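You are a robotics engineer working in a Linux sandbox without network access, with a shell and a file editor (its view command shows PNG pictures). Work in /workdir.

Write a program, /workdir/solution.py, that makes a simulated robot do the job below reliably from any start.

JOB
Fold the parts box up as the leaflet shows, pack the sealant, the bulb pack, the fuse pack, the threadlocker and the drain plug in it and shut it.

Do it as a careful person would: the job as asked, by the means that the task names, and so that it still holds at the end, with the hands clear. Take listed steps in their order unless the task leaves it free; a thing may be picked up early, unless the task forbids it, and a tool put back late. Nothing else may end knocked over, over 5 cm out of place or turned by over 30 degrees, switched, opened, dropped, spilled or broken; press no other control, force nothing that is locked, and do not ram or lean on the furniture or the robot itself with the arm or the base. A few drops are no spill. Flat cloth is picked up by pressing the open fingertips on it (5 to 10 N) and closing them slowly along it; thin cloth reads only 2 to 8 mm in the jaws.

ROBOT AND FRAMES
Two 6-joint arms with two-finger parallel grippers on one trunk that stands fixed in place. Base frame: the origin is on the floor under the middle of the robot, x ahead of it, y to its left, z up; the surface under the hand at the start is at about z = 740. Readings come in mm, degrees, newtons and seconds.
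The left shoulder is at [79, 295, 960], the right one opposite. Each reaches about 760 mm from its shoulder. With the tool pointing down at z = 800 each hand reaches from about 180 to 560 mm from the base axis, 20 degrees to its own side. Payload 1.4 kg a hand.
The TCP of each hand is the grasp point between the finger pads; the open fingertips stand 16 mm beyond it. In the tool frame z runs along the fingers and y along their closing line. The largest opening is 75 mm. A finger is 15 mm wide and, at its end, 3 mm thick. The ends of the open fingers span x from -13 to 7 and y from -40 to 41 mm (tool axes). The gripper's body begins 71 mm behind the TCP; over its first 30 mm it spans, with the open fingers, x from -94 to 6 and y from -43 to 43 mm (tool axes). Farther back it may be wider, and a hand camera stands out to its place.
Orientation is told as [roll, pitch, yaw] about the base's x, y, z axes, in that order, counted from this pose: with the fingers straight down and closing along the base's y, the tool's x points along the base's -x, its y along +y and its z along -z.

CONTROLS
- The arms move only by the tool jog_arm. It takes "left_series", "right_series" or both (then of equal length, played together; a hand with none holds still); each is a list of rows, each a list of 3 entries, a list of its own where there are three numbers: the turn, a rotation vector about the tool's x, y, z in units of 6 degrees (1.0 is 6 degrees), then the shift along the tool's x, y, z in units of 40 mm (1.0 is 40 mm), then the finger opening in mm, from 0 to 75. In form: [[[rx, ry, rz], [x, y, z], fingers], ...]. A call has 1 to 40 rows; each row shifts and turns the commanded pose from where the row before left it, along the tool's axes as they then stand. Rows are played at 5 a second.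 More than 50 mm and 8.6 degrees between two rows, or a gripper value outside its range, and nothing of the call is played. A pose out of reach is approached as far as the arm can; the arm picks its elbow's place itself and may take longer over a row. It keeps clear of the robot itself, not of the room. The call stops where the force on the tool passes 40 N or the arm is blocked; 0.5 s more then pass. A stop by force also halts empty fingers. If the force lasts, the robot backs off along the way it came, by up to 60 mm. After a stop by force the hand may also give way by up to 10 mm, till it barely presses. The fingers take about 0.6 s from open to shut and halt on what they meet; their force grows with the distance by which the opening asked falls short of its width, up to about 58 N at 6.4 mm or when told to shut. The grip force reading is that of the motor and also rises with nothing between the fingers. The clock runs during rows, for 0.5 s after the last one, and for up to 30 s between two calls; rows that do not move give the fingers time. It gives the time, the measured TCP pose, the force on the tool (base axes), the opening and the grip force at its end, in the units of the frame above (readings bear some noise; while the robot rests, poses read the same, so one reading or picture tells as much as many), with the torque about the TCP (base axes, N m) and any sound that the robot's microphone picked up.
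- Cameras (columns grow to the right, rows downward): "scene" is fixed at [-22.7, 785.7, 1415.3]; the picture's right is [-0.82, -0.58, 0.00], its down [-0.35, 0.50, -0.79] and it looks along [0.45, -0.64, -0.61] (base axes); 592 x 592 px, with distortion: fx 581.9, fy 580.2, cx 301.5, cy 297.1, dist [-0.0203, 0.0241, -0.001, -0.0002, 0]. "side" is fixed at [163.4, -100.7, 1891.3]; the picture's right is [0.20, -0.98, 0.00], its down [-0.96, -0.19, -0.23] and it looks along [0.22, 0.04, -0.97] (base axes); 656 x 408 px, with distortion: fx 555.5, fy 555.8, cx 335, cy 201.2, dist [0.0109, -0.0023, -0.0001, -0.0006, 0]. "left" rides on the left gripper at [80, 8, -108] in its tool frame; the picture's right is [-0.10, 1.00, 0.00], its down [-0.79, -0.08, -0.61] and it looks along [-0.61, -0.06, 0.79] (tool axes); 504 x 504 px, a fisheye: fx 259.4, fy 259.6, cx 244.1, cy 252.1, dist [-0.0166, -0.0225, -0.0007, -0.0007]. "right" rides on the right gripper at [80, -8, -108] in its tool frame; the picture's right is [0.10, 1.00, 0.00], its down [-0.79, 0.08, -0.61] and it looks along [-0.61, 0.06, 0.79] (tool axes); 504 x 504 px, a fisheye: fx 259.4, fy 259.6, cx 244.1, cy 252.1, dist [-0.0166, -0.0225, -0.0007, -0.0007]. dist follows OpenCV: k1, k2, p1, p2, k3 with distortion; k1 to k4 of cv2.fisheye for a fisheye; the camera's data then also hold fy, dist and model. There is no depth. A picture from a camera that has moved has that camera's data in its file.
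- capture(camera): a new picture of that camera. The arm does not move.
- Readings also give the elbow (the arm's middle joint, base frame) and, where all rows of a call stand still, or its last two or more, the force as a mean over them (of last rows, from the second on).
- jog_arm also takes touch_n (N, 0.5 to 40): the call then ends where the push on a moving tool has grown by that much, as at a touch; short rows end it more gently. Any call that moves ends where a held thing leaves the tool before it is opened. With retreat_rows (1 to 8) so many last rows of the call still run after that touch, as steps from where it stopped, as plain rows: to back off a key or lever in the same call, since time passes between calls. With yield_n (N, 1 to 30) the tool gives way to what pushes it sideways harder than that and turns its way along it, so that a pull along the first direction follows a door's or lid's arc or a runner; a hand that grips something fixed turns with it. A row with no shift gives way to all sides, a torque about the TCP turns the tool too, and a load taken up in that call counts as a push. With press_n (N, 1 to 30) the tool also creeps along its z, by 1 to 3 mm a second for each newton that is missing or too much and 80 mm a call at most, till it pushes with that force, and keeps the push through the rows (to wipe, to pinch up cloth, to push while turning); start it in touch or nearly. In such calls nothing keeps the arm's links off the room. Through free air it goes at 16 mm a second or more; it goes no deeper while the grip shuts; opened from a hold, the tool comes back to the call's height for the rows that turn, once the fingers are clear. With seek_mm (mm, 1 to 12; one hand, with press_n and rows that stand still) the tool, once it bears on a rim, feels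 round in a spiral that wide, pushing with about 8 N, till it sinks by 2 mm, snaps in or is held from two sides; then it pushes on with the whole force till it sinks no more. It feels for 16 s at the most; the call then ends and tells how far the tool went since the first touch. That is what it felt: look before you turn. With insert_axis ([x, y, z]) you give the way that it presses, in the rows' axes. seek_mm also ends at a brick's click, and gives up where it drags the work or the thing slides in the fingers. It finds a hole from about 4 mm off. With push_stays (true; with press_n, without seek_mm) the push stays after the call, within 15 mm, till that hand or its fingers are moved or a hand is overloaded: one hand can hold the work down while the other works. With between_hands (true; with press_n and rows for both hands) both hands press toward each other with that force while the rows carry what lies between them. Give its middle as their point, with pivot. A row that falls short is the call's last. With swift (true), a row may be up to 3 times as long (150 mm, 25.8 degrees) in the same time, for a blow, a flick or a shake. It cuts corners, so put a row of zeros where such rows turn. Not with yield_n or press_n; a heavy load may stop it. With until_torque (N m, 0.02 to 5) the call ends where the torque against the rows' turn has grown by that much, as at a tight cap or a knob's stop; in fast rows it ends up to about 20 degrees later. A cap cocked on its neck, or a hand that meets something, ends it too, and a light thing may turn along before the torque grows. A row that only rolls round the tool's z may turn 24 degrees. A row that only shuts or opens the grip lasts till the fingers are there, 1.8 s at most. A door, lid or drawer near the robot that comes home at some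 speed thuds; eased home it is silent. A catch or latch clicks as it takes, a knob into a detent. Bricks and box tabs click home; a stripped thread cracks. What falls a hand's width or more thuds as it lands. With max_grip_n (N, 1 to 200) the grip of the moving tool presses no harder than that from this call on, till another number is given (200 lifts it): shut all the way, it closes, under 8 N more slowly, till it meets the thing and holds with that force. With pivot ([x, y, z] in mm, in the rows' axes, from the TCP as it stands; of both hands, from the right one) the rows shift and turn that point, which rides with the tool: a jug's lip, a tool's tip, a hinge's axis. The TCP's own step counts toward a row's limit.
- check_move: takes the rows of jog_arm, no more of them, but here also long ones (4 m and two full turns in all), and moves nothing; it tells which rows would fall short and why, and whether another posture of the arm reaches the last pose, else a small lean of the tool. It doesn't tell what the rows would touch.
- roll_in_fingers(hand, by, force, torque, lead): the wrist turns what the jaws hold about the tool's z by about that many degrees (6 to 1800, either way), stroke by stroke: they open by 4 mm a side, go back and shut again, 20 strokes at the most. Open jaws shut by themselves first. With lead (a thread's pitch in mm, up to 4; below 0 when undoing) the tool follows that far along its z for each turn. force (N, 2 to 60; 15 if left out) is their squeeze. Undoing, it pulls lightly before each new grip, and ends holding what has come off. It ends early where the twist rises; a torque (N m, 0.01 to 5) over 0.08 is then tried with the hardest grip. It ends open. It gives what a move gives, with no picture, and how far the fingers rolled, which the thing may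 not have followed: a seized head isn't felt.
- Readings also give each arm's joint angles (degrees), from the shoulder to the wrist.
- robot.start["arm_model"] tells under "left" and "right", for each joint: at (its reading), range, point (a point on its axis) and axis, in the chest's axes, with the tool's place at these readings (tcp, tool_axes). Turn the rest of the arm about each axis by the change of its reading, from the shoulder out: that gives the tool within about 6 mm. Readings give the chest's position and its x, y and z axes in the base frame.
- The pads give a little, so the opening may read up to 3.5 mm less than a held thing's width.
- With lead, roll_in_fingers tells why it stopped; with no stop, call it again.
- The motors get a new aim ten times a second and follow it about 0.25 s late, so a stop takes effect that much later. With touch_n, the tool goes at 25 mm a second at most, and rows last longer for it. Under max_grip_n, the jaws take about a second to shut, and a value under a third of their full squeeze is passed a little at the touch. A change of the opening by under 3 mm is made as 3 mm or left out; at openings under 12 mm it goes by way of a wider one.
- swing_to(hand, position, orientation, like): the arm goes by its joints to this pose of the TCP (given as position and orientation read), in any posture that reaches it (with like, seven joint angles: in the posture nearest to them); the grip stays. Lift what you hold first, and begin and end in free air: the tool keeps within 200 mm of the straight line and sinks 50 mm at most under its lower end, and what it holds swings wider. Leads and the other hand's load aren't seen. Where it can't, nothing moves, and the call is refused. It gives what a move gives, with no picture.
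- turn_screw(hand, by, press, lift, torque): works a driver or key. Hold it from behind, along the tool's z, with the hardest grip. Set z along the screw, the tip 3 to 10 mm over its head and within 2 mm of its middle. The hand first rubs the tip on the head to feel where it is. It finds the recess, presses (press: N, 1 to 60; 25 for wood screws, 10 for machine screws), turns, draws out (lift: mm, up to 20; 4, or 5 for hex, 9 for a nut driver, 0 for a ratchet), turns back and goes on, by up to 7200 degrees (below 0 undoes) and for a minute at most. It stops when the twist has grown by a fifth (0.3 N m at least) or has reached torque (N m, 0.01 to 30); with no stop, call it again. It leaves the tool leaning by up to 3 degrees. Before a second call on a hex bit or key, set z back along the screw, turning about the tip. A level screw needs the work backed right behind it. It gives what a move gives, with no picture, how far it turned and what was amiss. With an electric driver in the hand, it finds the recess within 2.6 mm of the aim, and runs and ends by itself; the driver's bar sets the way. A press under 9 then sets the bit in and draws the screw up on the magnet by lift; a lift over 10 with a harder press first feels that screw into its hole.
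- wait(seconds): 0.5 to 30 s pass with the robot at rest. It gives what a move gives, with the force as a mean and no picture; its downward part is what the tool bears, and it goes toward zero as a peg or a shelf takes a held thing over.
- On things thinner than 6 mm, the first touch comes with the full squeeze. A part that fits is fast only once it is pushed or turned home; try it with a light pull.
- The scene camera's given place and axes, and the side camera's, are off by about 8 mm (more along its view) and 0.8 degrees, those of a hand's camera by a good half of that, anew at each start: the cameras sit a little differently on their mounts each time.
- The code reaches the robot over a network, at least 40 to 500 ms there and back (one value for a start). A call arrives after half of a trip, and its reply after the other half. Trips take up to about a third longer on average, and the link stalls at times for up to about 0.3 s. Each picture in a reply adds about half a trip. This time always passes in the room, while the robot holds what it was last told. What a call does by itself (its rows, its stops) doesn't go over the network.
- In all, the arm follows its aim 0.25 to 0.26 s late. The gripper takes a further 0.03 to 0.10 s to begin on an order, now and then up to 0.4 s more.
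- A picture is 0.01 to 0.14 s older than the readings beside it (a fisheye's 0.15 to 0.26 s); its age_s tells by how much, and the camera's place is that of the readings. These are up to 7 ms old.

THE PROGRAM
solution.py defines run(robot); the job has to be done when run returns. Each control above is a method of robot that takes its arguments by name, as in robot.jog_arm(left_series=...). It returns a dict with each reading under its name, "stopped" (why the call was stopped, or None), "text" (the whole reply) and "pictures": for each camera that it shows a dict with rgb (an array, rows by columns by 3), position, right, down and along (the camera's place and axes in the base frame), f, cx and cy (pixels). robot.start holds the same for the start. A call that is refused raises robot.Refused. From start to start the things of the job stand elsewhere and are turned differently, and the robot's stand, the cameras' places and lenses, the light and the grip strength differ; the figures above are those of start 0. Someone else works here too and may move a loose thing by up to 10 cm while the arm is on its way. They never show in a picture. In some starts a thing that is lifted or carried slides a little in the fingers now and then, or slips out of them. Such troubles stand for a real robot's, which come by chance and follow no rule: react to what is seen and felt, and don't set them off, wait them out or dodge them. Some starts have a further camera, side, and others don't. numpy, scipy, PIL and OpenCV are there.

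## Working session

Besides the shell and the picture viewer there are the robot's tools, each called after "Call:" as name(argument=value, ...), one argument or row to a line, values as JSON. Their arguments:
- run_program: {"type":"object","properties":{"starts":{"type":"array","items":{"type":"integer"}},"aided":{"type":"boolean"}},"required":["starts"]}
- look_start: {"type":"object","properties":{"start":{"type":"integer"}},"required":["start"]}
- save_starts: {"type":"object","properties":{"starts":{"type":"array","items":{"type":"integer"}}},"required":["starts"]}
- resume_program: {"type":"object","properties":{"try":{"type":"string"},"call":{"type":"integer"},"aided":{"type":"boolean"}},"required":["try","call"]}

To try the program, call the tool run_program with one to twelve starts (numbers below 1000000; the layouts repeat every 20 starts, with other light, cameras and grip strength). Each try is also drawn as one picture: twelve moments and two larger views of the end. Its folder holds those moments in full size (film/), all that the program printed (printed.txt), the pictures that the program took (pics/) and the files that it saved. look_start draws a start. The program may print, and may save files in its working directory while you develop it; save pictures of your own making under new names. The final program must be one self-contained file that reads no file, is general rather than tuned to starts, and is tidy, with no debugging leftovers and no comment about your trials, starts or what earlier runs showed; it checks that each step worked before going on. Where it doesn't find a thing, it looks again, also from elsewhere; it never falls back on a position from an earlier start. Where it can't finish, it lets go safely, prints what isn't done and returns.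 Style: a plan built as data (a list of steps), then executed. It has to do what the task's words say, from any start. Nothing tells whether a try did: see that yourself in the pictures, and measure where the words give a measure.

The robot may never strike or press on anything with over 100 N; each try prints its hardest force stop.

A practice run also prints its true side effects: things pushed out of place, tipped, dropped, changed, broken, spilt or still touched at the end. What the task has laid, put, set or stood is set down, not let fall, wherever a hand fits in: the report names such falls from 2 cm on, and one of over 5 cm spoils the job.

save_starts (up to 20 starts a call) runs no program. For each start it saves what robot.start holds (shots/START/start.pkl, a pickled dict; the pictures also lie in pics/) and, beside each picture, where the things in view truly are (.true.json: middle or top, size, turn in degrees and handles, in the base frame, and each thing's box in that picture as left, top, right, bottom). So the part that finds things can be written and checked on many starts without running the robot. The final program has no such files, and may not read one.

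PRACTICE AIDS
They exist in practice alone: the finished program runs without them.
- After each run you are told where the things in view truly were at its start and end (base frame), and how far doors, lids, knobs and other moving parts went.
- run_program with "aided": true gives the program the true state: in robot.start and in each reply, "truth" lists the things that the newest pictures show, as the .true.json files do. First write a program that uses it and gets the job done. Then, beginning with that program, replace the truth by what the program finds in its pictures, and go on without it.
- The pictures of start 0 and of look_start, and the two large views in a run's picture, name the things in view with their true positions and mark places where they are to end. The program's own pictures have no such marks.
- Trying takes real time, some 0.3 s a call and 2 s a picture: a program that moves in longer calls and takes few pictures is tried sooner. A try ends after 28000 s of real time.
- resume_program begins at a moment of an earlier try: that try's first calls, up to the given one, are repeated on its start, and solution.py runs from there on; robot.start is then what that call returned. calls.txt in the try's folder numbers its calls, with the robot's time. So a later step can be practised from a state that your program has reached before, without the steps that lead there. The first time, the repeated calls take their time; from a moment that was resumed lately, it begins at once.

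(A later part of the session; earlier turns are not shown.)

```bash
cd /workdir/dev; cat > gr1.py <<'E'
from cal7 import *
def layout(st):
    items={}
    for f in glob.glob(f'/workdir/shots/{st}/pics/*.true.json'):
        d=json.load(open(f));d=d if isinstance(d,list) else d.get('things',d)
        for t in d:
            if t['name'] in KINDS or t['name']=='parts box': items[t['name']]=t
    return items
if __name__=='__main__':
  for st in range(20):
    I=layout(st);o=f"{st} box {I['parts box']['centre'][:2]} {I['parts box']['yaw']} "
    for n,k in KINDS.items():
        if n not in I: o+=' ?';continue
        t=I[n];g=apply(frame(rz(t['yaw']),[*t['centre'][:2],745]),(k.grip,0,0));side=1 if g[1]>0 else -1;best=None
        for roll in sorted(range(-45,46,5),key=abs):
            for pitch in sorted(range(-20,66,5),key=lambda p:abs(p-10)):
                for yaw in ([0,180] if k.length>30 else range(0,360,30)):
                    T=hand_pose(g,t['yaw']+yaw,pitch,roll)
                    if min(joints_for(side,T)[1],joints_for(side,shifted(T,Z*45))[1])>3 and gap_to_block(arm_balls(side,joints_for(side,T)[0],60),*CHEST_PLATE)>16: best=(roll,pitch,round(wrapped(t['yaw']+yaw)));break
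                if best: break
            if best: break
        if not best or best[:2]!=(0,10): o+=f" {n[:4]}{g[:2].round().astype(int).tolist()}{best}"
    print(o)
E
python3 gr1.py
```

```text
0 box [379.0, 64.0] 3.0  thre[590, 493](-10, 10, 110)
1 box [320.0, -111.0] 9.0  bulb[217, -377](0, 5, 62)
2 box [470.0, -123.0] 19.0  fuse[648, -480](0, 35, 9)
3 box [343.0, -167.0] 3.0  seal[563, -510](0, 20, -50) fuse[684, -387](0, 35, -16)
4 box [482.0, 3.0] -2.0 
5 box [446.0, 86.0] 23.0  seal[748, -242](-40, 10, 98) fuse[652, -153](0, 50, 68) thre[728, 461](-40, 10, 104)
6 box [413.0, 35.0] 34.0  fuse[615, -315](0, 20, -44)
7 box [304.0, 31.0] 30.0  seal[280, -279](0, 5, -4) fuse[643, -234](-15, 10, 91)
8 box [298.0, -172.0] 1.0  seal[592, -437](0, -5, -132) thre[249, 352](0, -5, 1)
9 box [296.0, -104.0] -15.0  thre[210, 302](5, -10, 70)
10 box [468.0, -142.0] 26.0  fuse[702, -467](25, 60, -95) drai[670, 329](0, 30, 1)
11 box [433.0, 45.0] 29.0  seal[704, -301](0, 40, -14) fuse[591, -386](0, 0, -122)
12 box [288.0, -94.0] -5.0 
13 box [391.0, -147.0] 14.0  bulb[632, -450](0, 30, -46)
14 box [334.0, 32.0] -17.0 
15 box [373.0, -148.0] -14.0  bulb[693, -339](15, 50, -76)
16 box [384.0, 9.0] -9.0  seal[285, -258](0, 5, -19)
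17 box [295.0, -48.0] -8.0 
18 box [433.0, 39.0] -176.0  fuse[667, -386](-25, 10, 82) thre[652, 362](-20, 10, 96) drai[594, 447](0, 20, -29)
19 box [420.0, -193.0] 5.0  drai[683, 219](0, 35, -16)
```

```bash
cd /workdir/dev; cat > sl1.py <<'E'
from lib import *
import itertools
ang=dict.fromkeys(HINGED,90.)|{'back wall':0,'lid':0,'flap':67,'far wing':98,'near wing':98}
box=Box(np.eye(4),ang);rng=np.random.default_rng(int(sys.argv[1]));N=list(KINDS)
HALF={n:vec(k.length/2,k.width/2) for n,k in KINDS.items()}
def fingers(n,x,y,yaw,pitch):
    k=KINDS[n];f=FINGER_BALLS+vec(0,k.width/2+4,0,0);b=np.vstack([f,f*vec(1,-1,1,1)]);T=hand_pose((x,y,7),yaw,pitch);b[:,:3]=apply(T,b[:,:3]);return b
WALLS=[(vec(98.7,-80,0),vec(110,80,54)),(vec(-110,-80,0),vec(-98.7,80,54)),(vec(-110,-90,0),vec(110,-72,56)),(vec(38,74,0),vec(110,84,52)),(vec(-110,74,0),vec(-38,84,52))]
def score(P,Yw,order,verbose=False):
    m=[];done=[]
    for i in order:
        n=N[i];x,y=P[i];h=HALF[n][::-1] if Yw[i] else HALF[n]
        if n=='threadlocker': h=vec(58,16)[::-1] if Yw[i] else vec(58,16)
        lo,hi=vec(x-h[0],y-h[1],0),vec(x+h[0],y+h[1],KINDS[n].height+3)
        g=[90-abs(x)-h[0],lo[1]+64,72-hi[1]]
        for l,u in done: g.append(np.maximum(l-hi,lo-u)[:2].max()-2)
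        for yaw in ([90,-90] if Yw[i] else [0]):
            b=fingers(n,x,y,yaw,15);g+=[gap_to_block(b,l,u)+3 for l,u in WALLS+done]
        if verbose: print(n,np.round(P[i]),Yw[i],round(min(g),1))
        m+=g;done.append((lo,hi))
    return -np.log(np.exp(-np.array(m)/1.).sum())
best=(-99,);import time;t=time.time()
while time.time()-t<200:
    P=rng.uniform(-1,1,(5,2))*[55,40];Yw=rng.integers(0,2,5);order=rng.permutation(5);s=score(P,Yw,order)
    for it in range(900):
        Q=P.copy();i=rng.integers(5);Q[i]+=rng.normal(0,rng.choice([1.5,5,30]),2);o=rng.permutation(5) if rng.random()<.1 else order;Y2=Yw.copy()
        if rng.random()<.1: Y2[i]^=1
        q=score(Q,Y2,o)
        if q>s-.3*rng.random()*(it<600): P,s,order,Yw=Q,q,o,Y2
    if s>best[0]: best=s,P,Yw,order
print(best[0]);score(*best[1:],True)
E
export OMP_NUM_THREADS=1 OPENBLAS_NUM_THREADS=1; (python3 sl1.py 1 > /tmp/a.txt 2>&1 & python3 sl1.py 2 > /tmp/b.txt; wait); cat /tmp/a.txt /tmp/b.txt
```

```text
1.777535192394133
sealant [-54.  -3.] 1 4.7
drain plug [-21.   9.] 0 5.6
threadlocker [ 26. -26.] 0 4.2
bulb pack [51. 32.] 1 3.9
fuse pack [-2. 47.] 0 3.1
1.2654316460016248
sealant [-56.  -2.] 1 2.8
bulb pack [49. 30.] 1 5.7
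fuse pack [-5. 48.] 0 3.8
threadlocker [ 23. -26.] 0 3.5
drain plug [3. 9.] 1 6.9
```

```bash
cd /workdir/dev; python3 - <<'E'
s=open('sl1.py').read()
s=s.replace('''        if n=='threadlocker': h=vec(58,16)[::-1] if Yw[i] else vec(58,16)
        lo,hi=vec(x-h[0],y-h[1],0),vec(x+h[0],y+h[1],KINDS[n].height+3)
        g=[90-abs(x)-h[0],lo[1]+64,72-hi[1]]
        for l,u in done: g.append(np.maximum(l-hi,lo-u)[:2].max()-2)
''','''        hs=[h] if n!='threadlocker' else [a[::-1] if Yw[i] else a for a in (vec(56,5),vec(25,16))];g=[];new=[]
        for h in hs:
            lo,hi=vec(x-h[0],y-h[1],0),vec(x+h[0],y+h[1],KINDS[n].height+3);new.append((lo,hi))
            g+=[92-abs(x)-h[0],lo[1]+66,75-hi[1]]
            for l,u in done: g.append(np.maximum(l-hi,lo-u)[:2].max()-1)
''').replace("done.append((lo,hi))\n    return","done+=new\n    return").replace("yaw,15)","yaw,18)").replace("<200","<420")
open('sl1.py','w').write(s)
E
export OMP_NUM_THREADS=1 OPENBLAS_NUM_THREADS=1; (python3 sl1.py 1 > /tmp/a.txt 2>&1 & python3 sl1.py 2 > /tmp/b.txt; wait); cat /tmp/a.txt /tmp/b.txt
```

```text
4.011046867411384
bulb pack [  0. -19.] 1 11.7
fuse pack [56.  5.] 0 5.8
threadlocker [-51.   2.] 1 5.7
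sealant [14. 52.] 0 5.9
drain plug [ 51. -38.] 1 11.3
3.5967114482155917
threadlocker [51. -2.] 1 5.7
fuse pack [-56.  10.] 0 5.7
drain plug [-50. -37.] 1 12.1
bulb pack [ -0. -20.] 1 5.4
sealant [-13.  53.] 0 5.5
```

```bash
cd /workdir/dev; sed -i 's/order=rng.permutation(5);s=/order=np.arange(5);s=/; s/o=rng.permutation(5) if rng.random()<.1 else order/o=order/; s/<420/<300/' sl1.py
export OMP_NUM_THREADS=1 OPENBLAS_NUM_THREADS=1; (python3 sl1.py 1 > /tmp/a.txt 2>&1 & python3 sl1.py 2 > /tmp/b.txt; wait); cat /tmp/a.txt /tmp/b.txt; cat full1.py close1.py
```

```text
3.0848945612732352
sealant [-12.  55.] 0 4.9
bulb pack [-48.  -7.] 1 6.8
fuse pack [  8. -31.] 1 5.0
threadlocker [51.  9.] 1 5.1
drain plug [ 4. 19.] 1 8.7
3.8268344834799453
sealant [-13.  53.] 0 6.1
bulb pack [ -1. -21.] 1 10.1
fuse pack [-56. -17.] 0 5.9
threadlocker [51.  5.] 1 5.8
drain plug [-50.  21.] 1 6.6
import sys; sys.path.insert(0,'/workdir/dev')
from proto import *
def run(robot,pose=None):
    tap,b,f=begin(robot,pose);R,L=f.front,f.back
    pk=f.peek;f.peek=lambda *a:(print(a[1:]) if f.fake and len(a)>1 and not isinstance(a[1],str) else None)
    def crack(arm,name,*a,**k):
        for n in range(3):
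            f.break_crease(arm,name,*a,**k);f.see(arm.name,**{short(name):21})
            if f.box.angles[name]+(name=='wall top')*f.box.angles['inner wall']>11: return
        raise Trouble('flat')
    try:
        park(f,L);shift_item(b,R,(421,-202),12,(340,-450))
        f.drag([(372,-38,0)]);f.see('side');park(f,L)
        crack(R,'wall top',-20,0,15,reach=57.8,angle=54)
        crack(R,'far side',-60,90,15)
        crack(R,'near side',-60,90,0,angle=42)
        park(f,R)
        crack(L,'far wing',10,-90,0)
        crack(L,'near wing',10,-90,0,angle=42)
        crack(L,'flap',0,0,0)
        f.hold(L,0,60)
        f.fold_over(R,'far side',-55,90,38,156,21,15);f.see('f',FS=95,FFE=-40,FBE=-40)
        f.fold_over(R,'near side',-55,90,38,156,21,15);f.see('f',NS=95,NFE=-40,NBE=-40)
        f.raise_hand(L,100);park(f,L);f.see('side');f.hold(R,-15,-124,45)
        f.fold_ear(L,'far','back',156,3,15);f.see('b',FBE=88)
        f.fold_ear(L,'near','back',156,3);f.see('b',NBE=88)
        f.raise_hand(R,100);f.hold(L,0,235)
        f.fold_ear(R,'far','front',152,3,10);f.see('f',FFE=86)
        f.fold_ear(R,'near','front',152,3);f.see('f',NFE=86)
        f.raise_front();f.see('f',FW=50,WT=8,IW=16)
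        f.roll_front();f.peek=pk;f.hook_tabs();f.see('f',FW=90,WT=90,IW=90);f.press_tabs();f.see('f')
    except Trouble as e: print('TROUBLE',e)
    finally: tap.save()
import sys; sys.path.insert(0,'/workdir/dev')
from proto import *
def run(robot,pose=None):
    tap,b,f=resume(robot,'057',263);R,L=f.front,f.back
    f.box.pose=frame(rz(-2),(374,-29,740))
    def see(*c):
        p=f.box.pose;f.see(*c,keep=False)
        if norm(f.box.pose-p)>12: raise Trouble('moved')
    C=f.on_corner;trim=0
    def T(w,**k):
        nonlocal trim
        trim=b.hands.track(L,[w],trim=trim,within=3,**k)
        print('    err',apply(L.pose,w.at)-apply(w.pose,w.at),turn_of(L.pose[:3,:3]@w.pose[:3,:3].T),L.force,L.width,'trim',trim)
    def upper(lid,reach,roll,opening,force=0,gap=0):
        at=fingertip(1,opening);p=f.on_lid('lid',153.9-reach,-gap,88,lid,x=-15)
        return f.way(hand_pose(p,0,18,roll,at),opening,(0,0,-force),at)
    try:
        b.move(L,*(f.pushing_lid(a,10,122,4,1,14,-10) for a in np.linspace(42,90,6)),step=14)
        f.box.angles.update({'back wall':90,'lid':60})
        b.move(L,*(f.pushing_lid(90,a,122,3,1,18,-15) for a in np.linspace(10,44,6)[1:]),step=14)
        T(upper(50,34,-44,60),step=6);see('b')
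        T(upper(50,38,-22,60),step=6);see('b')
        T(C(50,68,40,low=30),step=6);see('b','scene')
        T(C(52,88,42,(3,-1),low=29),step=5);see('b')
        T(C(56,106,46,(5,-1)),step=5);see('b','scene')
        for lid,flap,reach in((64,106,54),(71,106,64),(78,103,70)):
            T(C(lid,flap,reach,(5,-1)),step=5);see('b','scene')
        f.box.angles.update({'lid':78})
        T(upper(79,70,-18,75,2),step=5,rotation=4);see('b','scene')
        f.box.angles.update({'lid':90})
        b.move(L,upper(85,70,-18,75,6),upper(92,70,-18,75,12),step=5,still=5);see('b','scene')
        b.move(L,upper(92,70,-18,75),upper(92,70,-18,75,0,90),step=10);see('b','scene')
        f.free_front();b.hands.robot.wait(seconds=20);see('b','f','scene','side')
    except Trouble as e: print('TROUBLE',e)
    finally: tap.save()
```

```bash
cd /workdir; cat runs/057_start0/solution.py; cat runs/057_start0/printed.txt | cut -c1-200 | head -40;  cat runs/059_start0/printed.txt | cut -c1-200; cat runs/052_start0/solution.py
```

```text
import sys; sys.path.insert(0,'/workdir/dev')
from proto import *
def run(robot,pose=None):
    tap,b,f=resume(robot,'052',221);R,L=f.front,f.back
    def see(*c):
        p=f.box.pose;f.see(*c,keep=False);print('    ',f.tip(L),L.force,L.width,f.tip(R))
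        if norm(f.box.pose-p)>25: raise Trouble('moved')
    try:
        f.raise_hand(R,60);f.hold(R,0,158,38,above=60);f.fold_over(L,'flap',0,0,15,120,18,1,-25,30);f.see('b',flap=68)
        f.raise_hand(R,100);f.grip_front()
        f.lift_lid();f.box.angles['back wall']=15;f.see('b')
        b.travel(L,f.pushing_lid(14,0,205,0));b.move(L,f.pushing_lid(5,0,185,0),f.pushing_lid(5,0,132,0),step=12)
        b.move(L,*(f.pushing_lid(a,0,132,4,1.5) for a in np.linspace(10,90,12)),step=14)
        f.box.angles.update({'back wall':90,'lid':20})
        b.move(L,*(f.pushing_lid(91,a,132,3,1.5) for a in np.linspace(0,25,5)[1:]),step=14,still=10);see('f')
        b.move(L,f.pushing_lid(90,10,132,5),*(f.pushing_lid(a,10,132,15) for a in(80,65,50,38)),step=15)
        f.box.angles.update({'back wall':48,'lid':10})
        f.ungrip_front();f.hold_front();see('f')
    except Trouble as e: print('TROUBLE',e)
    finally: tap.save()
  pk flap 104 [  1.5 268.3  41.8] [-2.3  1.5 -3.5] 30.5 #232 {'flap': 101, 'NBE': 87, 'FBE': 86, 'NWi': 98, 'FWi': 104, 'NS': 90, 'FS': 91} [372. -31.] -1
  pk flap 120 [  1.2 259.4  38.6] [-1.4  3.8  2. ] 30.5 #235 {'flap': 116}
  pk flap [  1.2 259.4  38.6] [-1.4  3.8  2. ] 30.5 #237 {}
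#239 {'flap': 66}
  pk [ -2.9 193.5 186.1] [-1.4  4.8 -0.9] 2.4 #249 {'flap': 67, 'WT': 90, 'IW': 91, 'FW': 90, 'lid': 13}
#252 {'lid': 0, 'FBE': 87} [373. -29.] -2
#257 {'lid': 26}
     [ -0.5  26.9 165.3] [-3.3  3.6 -0.1] 14.3 [ 30.3 -80.   25.4]
#264 {'lid': 10, 'BW': 41} [374. -29.] -2
     [ -1.9 225.5 117.8] [-3.6 -2.1  0.5] 14.3 [ 37.5 -83.1  43. ]
    err [-0.3 -1.   2.6] [-0.3 -0.4 -0.3] [ 6.1 -2.6 -0.3] 60.2 trim [-0.1 -1.3  0.5 -1.3 -1.7  0.7]
#269 {'WT': 89, 'flap': 67, 'FW': 90, 'IW': 90, 'lid': 47, 'NWi': 98, 'FS': 91, 'FWi': 103, 'NS': 90} [373. -29.] -2
    err [-0.2  0.5 -1.4] [ 0.3 -0.  -0.1] [ 2.6 -2.3  3.3] 60.2 trim [-0.2 -1.4  0.7 -0.4 -0.9  0.3]
#273 {}
    err [-0.  -2.6  1.3] [-1.  -0.2  0.3] [-3.6  4.4  0.8] 60.2 trim [-0.3 -1.   0.2  0.4 -0.6 -0.1]
#276 {'flap': 71}
    err [-0.5  2.8 -4.2] [0.6 0.4 0.2] [ 5.5 -7.4  2.3] 53.7 trim [ 0.3 -1.6  0.3 -1.6 -1.2  0.2]
#280 {'flap': 91, 'lid': 61}
    err [-0.4  2.6  1. ] [ 0.9  0.2 -0.1] [-1.6  1.6  1.8] 48.6 trim [ 0.3 -1.5  0.7 -3.4 -1.9  0.7]
#284 {'flap': 102, 'lid': 62}
    err [-0.9  1.1  1.3] [ 0.2  0.4 -0. ] [-2.3  3.6  1.6] 55.9 trim [ 0.4 -1.5  1.  -3.9 -1.7  0.8]
#287 {'flap': 99, 'lid': 68}
    err [-1.  -1.5  0.5] [-0.4 -0.3  0.2] [-3.   1.6  2.6] 65.1 trim [ 0.2 -1.2  0.6 -3.5 -1.8  0.5]
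#290 {'flap': 95, 'lid': 75}
    err [-0.9 -1.  -2.1] [-0.1  0.4 -0.1] [ 4.5 -8.9  1.2] 71.3 trim [ 0.2 -1.8  0.8 -3.5 -1.   0.5]
#294 {'lid': 83, 'NFE': 90, 'NWi': 97}
    err [ 1.2 -3.4  0.3] [-0.8 -0.3 -0.2] [-0.8 -0.8 -2. ] 74.2 trim [-0.3 -1.9  0.2 -1.1 -1.   0.5]
#299 {'flap': 93, 'lid': 84}
#302 {'WT': 90, 'lid': 95, 'flap': 84}
#305 {}
#311 {'BW': 88, 'NBE': 90}
import sys; sys.path.insert(0,'/workdir/dev')
from proto import *
def run(robot,pose=None):
    tap,b,f=resume(robot,'051',206);R,L=f.front,f.back
    f.box.angles.update({'near wing':55})
    try:
        f.fold_over(L,'near wing',25,-90,38,162,15,1);f.see('b',NWi=98)
        f.raise_hand(R,60);f.hold(R,0,158,38,above=60);f.fold_over(L,'flap',0,0,15,162,18,12,-25,30);f.see('b',flap=104)
        f.raise_hand(R,100);f.hold_front()
        f.lift_lid();f.see('side','b',BW=30)
        w=f.box.angles['back wall'];l=f.box.angles['lid']
        b.travel(L,f.pushing_lid(w,l,190,40));b.move(L,f.pushing_lid(w,l,132,25),step=15);f.peek(L)
        b.move(L,*(f.pushing_lid(a,l,132,4,1.5) for a in np.linspace(w,90,10)),step=14);f.peek(L)
        b.move(L,*(f.pushing_lid(91,a,132,3,1.5) for a in np.linspace(l,42,7)[1:]),step=14);f.see('side','scene')
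        f.box.angles.update({'back wall':90,'lid':42})
        b.move(R,Way(R.aim),Way(shifted(R.aim,vec(0,-60,30))),step=15)
        for a0,a1 in((42,60),(60,72),(72,82),(82,90)):
            b.move(L,*(f.pushing_lid(91,a,132,2,2.5) for a in np.linspace(a0,a1,3)[1:]),step=8,still=1);f.see('f','scene',keep=False);print(f.tip(L),L.force)
        b.move(L,f.pushing_lid(91,90,132,2,15),still=5);f.see('f','scene');print(f.tip(L),L.force)
        b.move(L,f.pushing_lid(91,90,132,2),f.pushing_lid(91,90,132,30),step=8);f.see('f','scene')
        b.move(L,f.pushing_lid(91,90,132,150),step=20);f.see('f','scene','side')
    except Trouble as e: print('TROUBLE',e)
    finally: tap.save()
```

```bash
cd /workdir; python3 - <<'E'
p='src/p3_vision.py';s=open(p).read()
i=s.index('    def ground(self, view, height=0.0):');j=s.index('    def stamp(self')
s=s[:i]+'''    def laid(self, view, height=0.0):
        """The view laid onto the grid, at that height over the table."""
        points = self.points + height * Z
        shown = view.shows(points.reshape(-1, 3)).reshape(points.shape[:2]) & (unit(points - view.eye)[..., 2] < -0.25)
        pixels = view.pixels(points)
        return Ground(shown, *(view.values(image, pixels) for image in (view.light, view.warm, view.green)))

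    def ground(self, view, height=0.0):
        """The same, with the bare table's shade and colour taken out."""
        shown, *layers = self.laid(view, height)
        return Ground(shown, *(layer - bare for layer, bare in zip(layers, table_colour(view))))

'''+s[j:]
s=s.replace('''WHOLE_TABLE = Grid((120, -690), (840, 690), 3.0)
''','''WHOLE_TABLE = Grid((120, -690), (840, 690), 3.0)
SURE_TABLE = Grid((300, -520), (700, 520), 12.0)


def table_colour(view):
    shown, *layers = SURE_TABLE.laid(view)
    if shown.sum() < 20:
        return 0, 0, 0
    warm, far = abs(layers[1]), np.linalg.norm(SURE_TABLE.points - view.eye, axis=2)
    grey = shown & (warm <= np.percentile(warm[shown], 15) + 0.08)
    return [np.median(layer[grey & (far <= np.median(far[grey]))]) for layer in layers]
''')
open(p,'w').write(s)
E
cd dev; cat > te1.py <<'E'
from cal7 import *
np.set_printoptions(precision=2)
for st in STS:
    H,shots,box,T,items=survey(st);V=[view_of(s) for s in shots];G=[WHOLE_TABLE.ground(v) for v in V];o=str(st)
    x=WHOLE_TABLE.points[:,0,0];inside=abs(WHOLE_TABLE.points[0,:,1])<500
    for f in (lambda g:g.light,lambda g:g.warm):
        M=middle_of(G,f)[:,inside];d=np.median(M[:-2]-M[2:],axis=1)[10:75];k=np.argsort(-abs(d));k2=[i for i in k if abs(i-k[0])>3][0];o+=f'  {x[11+k[0]]:.0f} {d[k[0]]:.3f} ({x[11+k2]:.0f} {d[k2]:.3f})'
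    S=find_stand(V);print(o,S[:2,3],round(heading(S)))
E
python3 te1.py
```

```text
0  186 0.104 (198 -0.019)  189 0.055 (228 -0.003) [600. 120.] 14
1  153 -0.040 (165 -0.031)  162 -0.002 (192 0.001) [573. -84.] 0
2  243 -0.226 (231 0.045)  240 0.066 (168 -0.005) [708. -36.] 8
3  195 -0.064 (183 0.030)  189 0.048 (174 -0.004) [ 585. -123.] 5
4  195 -0.105 (183 0.020)  189 0.057 (336 -0.002) [657. -24.] 3
5  243 -0.194 (231 0.067)  240 0.055 (225 -0.004) [636. 150.] 10
9  153 -0.045 (168 -0.026)  171 -0.001 (282 -0.001) [558.   9.] 13
10  240 -0.180 (222 0.021)  240 0.054 (183 0.003) [ 717. -186.] 4
14  153 -0.048 (165 -0.027)  324 -0.002 (264 -0.001) [588. 126.] -1
16  195 -0.093 (183 0.052)  189 0.057 (171 -0.003) [600.  33.] -16
17  153 -0.048 (171 -0.035)  171 -0.003 (312 -0.001) [516.  -9.] -2
18  291 -0.223 (279 0.035)  288 0.035 (276 0.011) [699. -78.] -10
```

```bash
cd /workdir && ls src dev && wc -l src/*.py && cat src/p1_geometry.py src/p2_box.py
```

```text
dev:
__pycache__
an1.py
an2.py
an3.py
an4.py
an5.py
an6.py
an7.py
an8.py
bot.py
cal1.py
cal2.py
cal3.py
cal4.py
cal5.py
cal6.py
cal7.py
cal_0.pk
cal_0.pkl
cal_1.pk
cal_1.pkl
cal_10.pk
cal_10.pkl
cal_14.pk
cal_14.pkl
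cal_16.pk
cal_16.pkl
cal_17.pk
cal_17.pkl
cal_18.pk
cal_18.pkl
cal_2.pk
cal_2.pkl
cal_3.pk
cal_3.pkl
cal_4.pk
cal_4.pkl
cal_5.pk
cal_5.pkl
cal_9.pk
cal_9.pkl
close1.py
col.py
cv1.py
design.py
dry.py
f1.py
feas.py
fit1.pkl
full1.py
gr1.py
it1.py
it2.py
it3.py
kin.py
lay.py
lib.py
mk.py
mos.py
proto.py
show.py
sl1.py
st1.py
st2.py
stand_0.pk
stand_1.pk
stand_10.pk
stand_14.pk
stand_16.pk
stand_17.pk
stand_18.pk
stand_2.pk
stand_3.pk
stand_4.pk
stand_5.pk
stand_9.pk
te1.py
tr.py
vt.py

src:
p1_geometry.py
p2_box.py
p3_vision.py
p45_calib.py
p4_motion.py
p5_bench.py
p6_fold.py
  210 src/p1_geometry.py
   99 src/p2_box.py
  421 src/p3_vision.py
   45 src/p45_calib.py
  158 src/p4_motion.py
   57 src/p5_bench.py
  286 src/p6_fold.py
 1276 total
import math
import re
from collections import namedtuple

import cv2
import numpy as np
from scipy.optimize import least_squares
from scipy.spatial.transform import Rotation

# ---------------------------------------------------------------- geometry (mm, degrees, newtons)

X, Y, Z = np.eye(3)
MIRROR = np.diag([1.0, -1.0, 1.0, 1.0])
FINGERS_DOWN = np.diag([-1.0, 1.0, -1.0])
TABLE = 740.0


class Trouble(Exception):
    """A step could not be done as it was meant."""


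def vec(*values):
    return np.array(values, float)


def norm(v):
    return float(np.linalg.norm(v))


def cos_sin(angle):
    return math.cos(math.radians(angle)), math.sin(math.radians(angle))


def rx(angle):
    c, s = cos_sin(angle)
    return np.array([[1, 0, 0], [0, c, -s], [0, s, c]])


def ry(angle):
    c, s = cos_sin(angle)
    return np.array([[c, 0, s], [0, 1, 0], [-s, 0, c]])


def rz(angle):
    c, s = cos_sin(angle)
    return np.array([[c, -s, 0], [s, c, 0], [0, 0, 1]])


def turn(rotation_vector):
    return cv2.Rodrigues(np.radians(np.asarray(rotation_vector, float)))[0]


def turn_of(matrix):
    return Rotation.from_matrix(matrix).as_rotvec(degrees=True)


def frame(rotation=None, origin=(0, 0, 0)):
    T = np.eye(4)
    if rotation is not None:
        T[:3, :3] = rotation
    T[:3, 3] = origin
    return T


def inverse(T):
    return frame(T[:3, :3].T, -T[:3, :3].T @ T[:3, 3])


def apply(T, points):
    return np.asarray(points, float) @ T[:3, :3].T + T[:3, 3]


def about(point, axis, angle):
    """The turn about a line."""
    R = turn(np.asarray(axis, float) * angle)
    return frame(R, point - R @ point)


def shifted(T, shift):
    return frame(origin=shift) @ T


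def heading(T):
    return math.degrees(math.atan2(T[1, 0], T[0, 0]))


def wrapped(angle, period=360.0):
    return (angle + period / 2) % period - period / 2


def fingertip(finger=0, opening=0.0):
    """The inner edge of one finger's end (finger +1 or -1) in the tool frame; 0 is between them."""
    return vec(1, finger * opening / 2, 16)


def hand_pose(point, yaw=0.0, pitch=0.0, roll=0.0, at=fingertip()):
    """The pose that puts the tool's point `at` on `point`.

    Pitch leans the hand to its camera's side; roll points the fingers toward the tool's +y.
    """
    R = rz(yaw) @ ry(-pitch) @ rx(roll) @ FINGERS_DOWN
    return frame(R, np.asarray(point, float) - R @ at)


def between(A, B, count, at=np.zeros(3)):
    """Poses from A (left out) to B, along which the tool's point `at` goes straight."""
    rotation = turn_of(A[:3, :3].T @ B[:3, :3])
    a, b = apply(A, at), apply(B, at)
    poses = []
    for k in range(1, count + 1):
        R = A[:3, :3] @ turn(rotation * k / count)
        poses.append(frame(R, a + (b - a) * k / count - R @ at))
    return poses


def steps_between(A, B, shift, rotation):
    far = norm(A[:3, 3] - B[:3, 3]) / shift
    turned = norm(turn_of(A[:3, :3].T @ B[:3, :3])) / rotation
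    return max(1, math.ceil(max(far, turned)))


# ---------------------------------------------------------------- the arms' build

SIDE = {"left": 1, "right": -1}
JOINT_RANGE = np.array([[-148, 173], [-88, 118], [2, 175], [-88, 88], [2, 178], [-118, 118.0]])
UPPER_ARM, FOREARM, ELBOW_BEND, WRIST, HAND, HAND_OFFSET = 264.0, 252.24, 13.76, 74.0, 166.3, 44.0
JOINT_STIFFNESS = vec(80, 80, 80, 12, 12, 10)       # N m per radian
CHEST_PLATE = (vec(-200, -430, 800), vec(150, 430, 850))


def arm_chain(side, q):
    """The tool's pose, the joints' places from the shoulder out, and the wrist link's axes."""
    swing = rz(-side * q[0])
    shoulder = vec(60, 300 * side, 960) + 20 * swing[:, 0]
    elbow = shoulder + UPPER_ARM * (swing @ ry(q[1]))[:, 2]
    wrist = elbow + FOREARM * (swing @ ry(q[1] + q[2] - ELBOW_BEND))[:, 2]
    link = swing @ ry(q[1] + q[2] + q[3])
    cuff = wrist + WRIST * link[:, 2]
    R = link @ rx(-side * (q[4] - 90)) @ rz(-side * q[5])
    return frame(R, cuff + R @ vec(HAND_OFFSET, 0, HAND)), (shoulder, elbow, wrist, cuff), link


def forward(side, q):
    return arm_chain(side, q)[0]


def joints_for(side, T):
    """The joint angles for a tool pose, and how far they stay from their ends (below 0: too far)."""
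    R = T[:3, :3]
    cuff = T[:3, 3] - R @ vec(HAND_OFFSET, 0, HAND) - vec(60, 300 * side, 960)
    swing = math.degrees(math.atan2(cuff[1], cuff[0]))
    local = rz(-swing) @ R
    aside = math.degrees(math.asin(min(1.0, max(-1.0, local[1, 2]))))
    pitch = math.degrees(math.atan2(local[0, 2], local[2, 2])) % 360
    rest = (ry(pitch) @ rx(-aside)).T @ local
    c, s = cos_sin(pitch)
    out, up = math.hypot(cuff[0], cuff[1]) - 20 - WRIST * s, cuff[2] - WRIST * c
    bend = (out * out + up * up - UPPER_ARM ** 2 - FOREARM ** 2) / (2 * UPPER_ARM * FOREARM)
    bend = math.acos(min(1.0, max(-1.0, bend)))
    lift = math.degrees(math.atan2(out, up)
                        - math.atan2(FOREARM * math.sin(bend), UPPER_ARM + FOREARM * math.cos(bend)))
    elbow = math.degrees(bend) + ELBOW_BEND
    q = vec(-side * swing, lift, elbow, pitch - lift - elbow, 90 + side * aside, -side * heading(rest))
    stretch = math.degrees(bend) - 15 - max(0.0, math.hypot(out, up) - UPPER_ARM - FOREARM)
    return q, min((q - JOINT_RANGE[:, 0]).min(), (JOINT_RANGE[:, 1] - q).min(), stretch)


def jacobian(side, q, at):
    """How the tool's point `at` moves with each joint, in metres per radian."""
    here = apply(forward(side, q), at)
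    moved = [apply(forward(side, q + 1e-3 * step), at) for step in np.eye(6)]
    return (np.array(moved) - here).T / (1000 * math.radians(1e-3))


def beads(a, b, count, radius):
    return np.c_[np.linspace(a, b, count), np.full(count, radius)]


FINGER_BALLS = np.array([[1, 1, 12, 4], [-3, 3, 2, 7], [-1, 6, -16, 8], [-22, 6, -16, 9], [-5, 13, -38, 13],
                         [-30, 13, -40, 13], [-55, 13, -48, 10], [-82, 13, -55, 11.0]])
BODY_BALLS = np.vstack([[[x, y, -70, 15] for x in (-7, -44, -81) for y in (-33, 0, 33)], [[-82, 0, -98, 17]],
                        beads((-44, 0, -105), (-44, 0, -165), 3, 30), beads((0, 0, -123), (60, 7, -123), 4, 8),
                        [[88, 8, -120, 20]]])
FINGER_BALL_COUNT = 2 * len(FINGER_BALLS)
HAND_BALL_COUNT = FINGER_BALL_COUNT + len(BODY_BALLS)


def arm_balls(side, q, opening):
    """Balls (x, y, z, radius) that cover the fingers, the hand and the arm, in that order."""
    T, (shoulder, elbow, wrist, cuff), link = arm_chain(side, q)
    finger = FINGER_BALLS + vec(0, opening / 2, 0, 0)
    hand = np.vstack([finger, finger * vec(1, -1, 1, 1), BODY_BALLS * vec(1, side, 1, 1)])
    hand[:, :3] = apply(T, hand[:, :3])
    crook = elbow - 60 * (rz(-side * q[0]) @ ry(q[1] + q[2]))[:, 0]
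    housings = [[*(wrist + link @ vec(-40, 0, 35)), 30], [*(wrist + 35 * link[:, 2]), 28],
                [*(cuff - 50 * link[:, 0]), 32], [*(cuff - 72 * link[:, 0]), 32]]
    return np.vstack([hand, housings, beads(crook, wrist, 7, 30), beads(shoulder, elbow, 6, 36)[2:]])


def gap_to_balls(balls, others):
    apart = np.linalg.norm(balls[:, None, :3] - others[None, :, :3], axis=2)
    return float((apart - balls[:, None, 3] - others[None, :, 3]).min())


def gap_to_block(balls, low, high, pose=None):
    centres = balls[:, :3] if pose is None else apply(inverse(pose), balls[:, :3])
    outside = np.maximum(0, np.maximum(low - centres, centres - high))
    return float((np.linalg.norm(outside, axis=1) - balls[:, 3]).min())


# ---------------------------------------------------------------- the parts box
# Its frame lies on the table under the middle of the floor panel, with y toward the lid and x away
# from the robot. The frame is a mirrored one where the lid lies to the robot's right.

CARD = 2.8
Panel = namedtuple("Panel", "parent hinge outward length outline")


def both_halves(half):
    return half + [(-x, y) for x, y in reversed(half)]


def make_panels():
    panels = {}

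    def add(name, parent, hinge, outward, length, outline):
        panels[name] = Panel(parent, vec(*hinge, CARD / 2), outward, length, np.array(outline, float))

    add("floor", None, (0, 0), Y, 0, both_halves([(101.5, -81.5), (101.5, 81.6)]))
    add("front wall", "floor", (0, -81.5), -Y, 52.9, both_halves([(102.7, -81.5), (102.7, -134.4)]))
    add("wall top", "front wall", (0, -134.4), -Y, 6.9, both_halves([(99.4, -134.4), (99.4, -141.3)]))
    add("inner wall", "wall top", (0, -141.3), -Y, 50.9, both_halves(
        [(99.4, -141.3), (95.5, -192.2), (71.5, -192.2), (71.5, -195.2), (38.5, -195.2), (38.5, -192.2)]))
    add("back wall", "floor", (0, 81.6), Y, 53.0, both_halves([(101.8, 81.6), (101.8, 134.6)]))
    add("lid", "back wall", (0, 134.6), Y, 153.9, both_halves([(97.9, 134.6), (97.9, 288.0)]))
    add("flap", "lid", (0, 288.5), Y, 44.8, both_halves([(93.3, 288.5), (81.1, 333.3)]))
    for name, s in (("far", 1), ("near", -1)):
        add(f"{name} side", "floor", (101.5 * s, 0), X * s, 53.4,
            [(101.5 * s, -78.5), (154.9 * s, -78.5), (154.9 * s, 78.5), (101.5 * s, 78.5)])
        for end, e in (("front", -1), ("back", 1)):
            ear = [(104.8, 78.2), (153.1, 78.2), (153.1, 119), (143, 138.2), (104.8, 138.2)]
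            add(f"{name} {end} ear", f"{name} side", (129 * s, 78.2 * e), Y * e, 60.0,
                [(x * s, y * e) for x, y in ear])
        wing = [(97, 141.2), (105.4, 142.9), (115.9, 149.5), (125.5, 160), (134.8, 175), (142.9, 190.9),
                (142.9, 265), (98.8, 282.1), (97, 282.1)]
        add(f"{name} wing", "lid", (97 * s, 228), X * s, 45.9, [(x * s, y) for x, y in wing])
    return panels


PANELS = make_panels()
HINGED = [name for name in PANELS if name != "floor"]


def fold_axis(name):
    return np.cross(PANELS[name].outward, Z)


def panel_frames(angles):
    """For each panel, the move from its place in the flat blank to its place at these fold angles."""
    frames = {"floor": np.eye(4)}
    for name in HINGED:
        panel = PANELS[name]
        frames[name] = frames[panel.parent] @ about(panel.hinge, fold_axis(name), angles[name])
    return frames


def inside_outline(points, outline):
    """Which of the points (n, 2) lie within the outline."""
    a, b = outline, np.roll(outline, -1, axis=0)
    x, y = points[:, :1], points[:, 1:2]
    rise = np.where(b[:, 1] == a[:, 1], 1e-9, b[:, 1] - a[:, 1])
    crossed = ((a[:, 1] > y) != (b[:, 1] > y)) & (x < a[:, 0] + (y - a[:, 1]) * (b[:, 0] - a[:, 0]) / rise)
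    return crossed.sum(axis=1) % 2 == 1


def gaps_to_panel(balls, name, pose):
    """Each ball's distance from one panel whose flat place is moved by `pose`."""
    local = apply(inverse(pose), balls[:, :3])
    a = PANELS[name].outline
    edge = np.roll(a, -1, axis=0) - a
    offset = local[:, None, :2] - a
    along = np.clip((offset * edge).sum(axis=2) / (edge * edge).sum(axis=1), 0, 1)
    beside = np.linalg.norm(offset - along[..., None] * edge, axis=2).min(axis=1)
    beside[inside_outline(local[:, :2], a)] = 0
    return np.hypot(beside, np.maximum(0, abs(local[:, 2] - CARD / 2) - CARD / 2)) - balls[:, 3]


class Box:
    """What is known of the parts box: its frame and the angle of each crease."""

    def __init__(self, pose, angles=None):
        self.pose = pose
        self.angles = angles or dict.fromkeys(HINGED, 0.0)

    @property
    def mirrored(self):
        return np.linalg.det(self.pose[:3, :3]) < 0

    def frames(self):
        return self.pose @ np.array(list(panel_frames(self.angles).values()))

    def tool_pose(self, local):
        """A hand's pose in the box's frame, told in the base frame."""
        return self.pose @ local @ (MIRROR if self.mirrored else np.eye(4))

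    def gap(self, balls):
        return min(gaps_to_panel(balls, name, T).min() for name, T in zip(PANELS, self.frames()))
```

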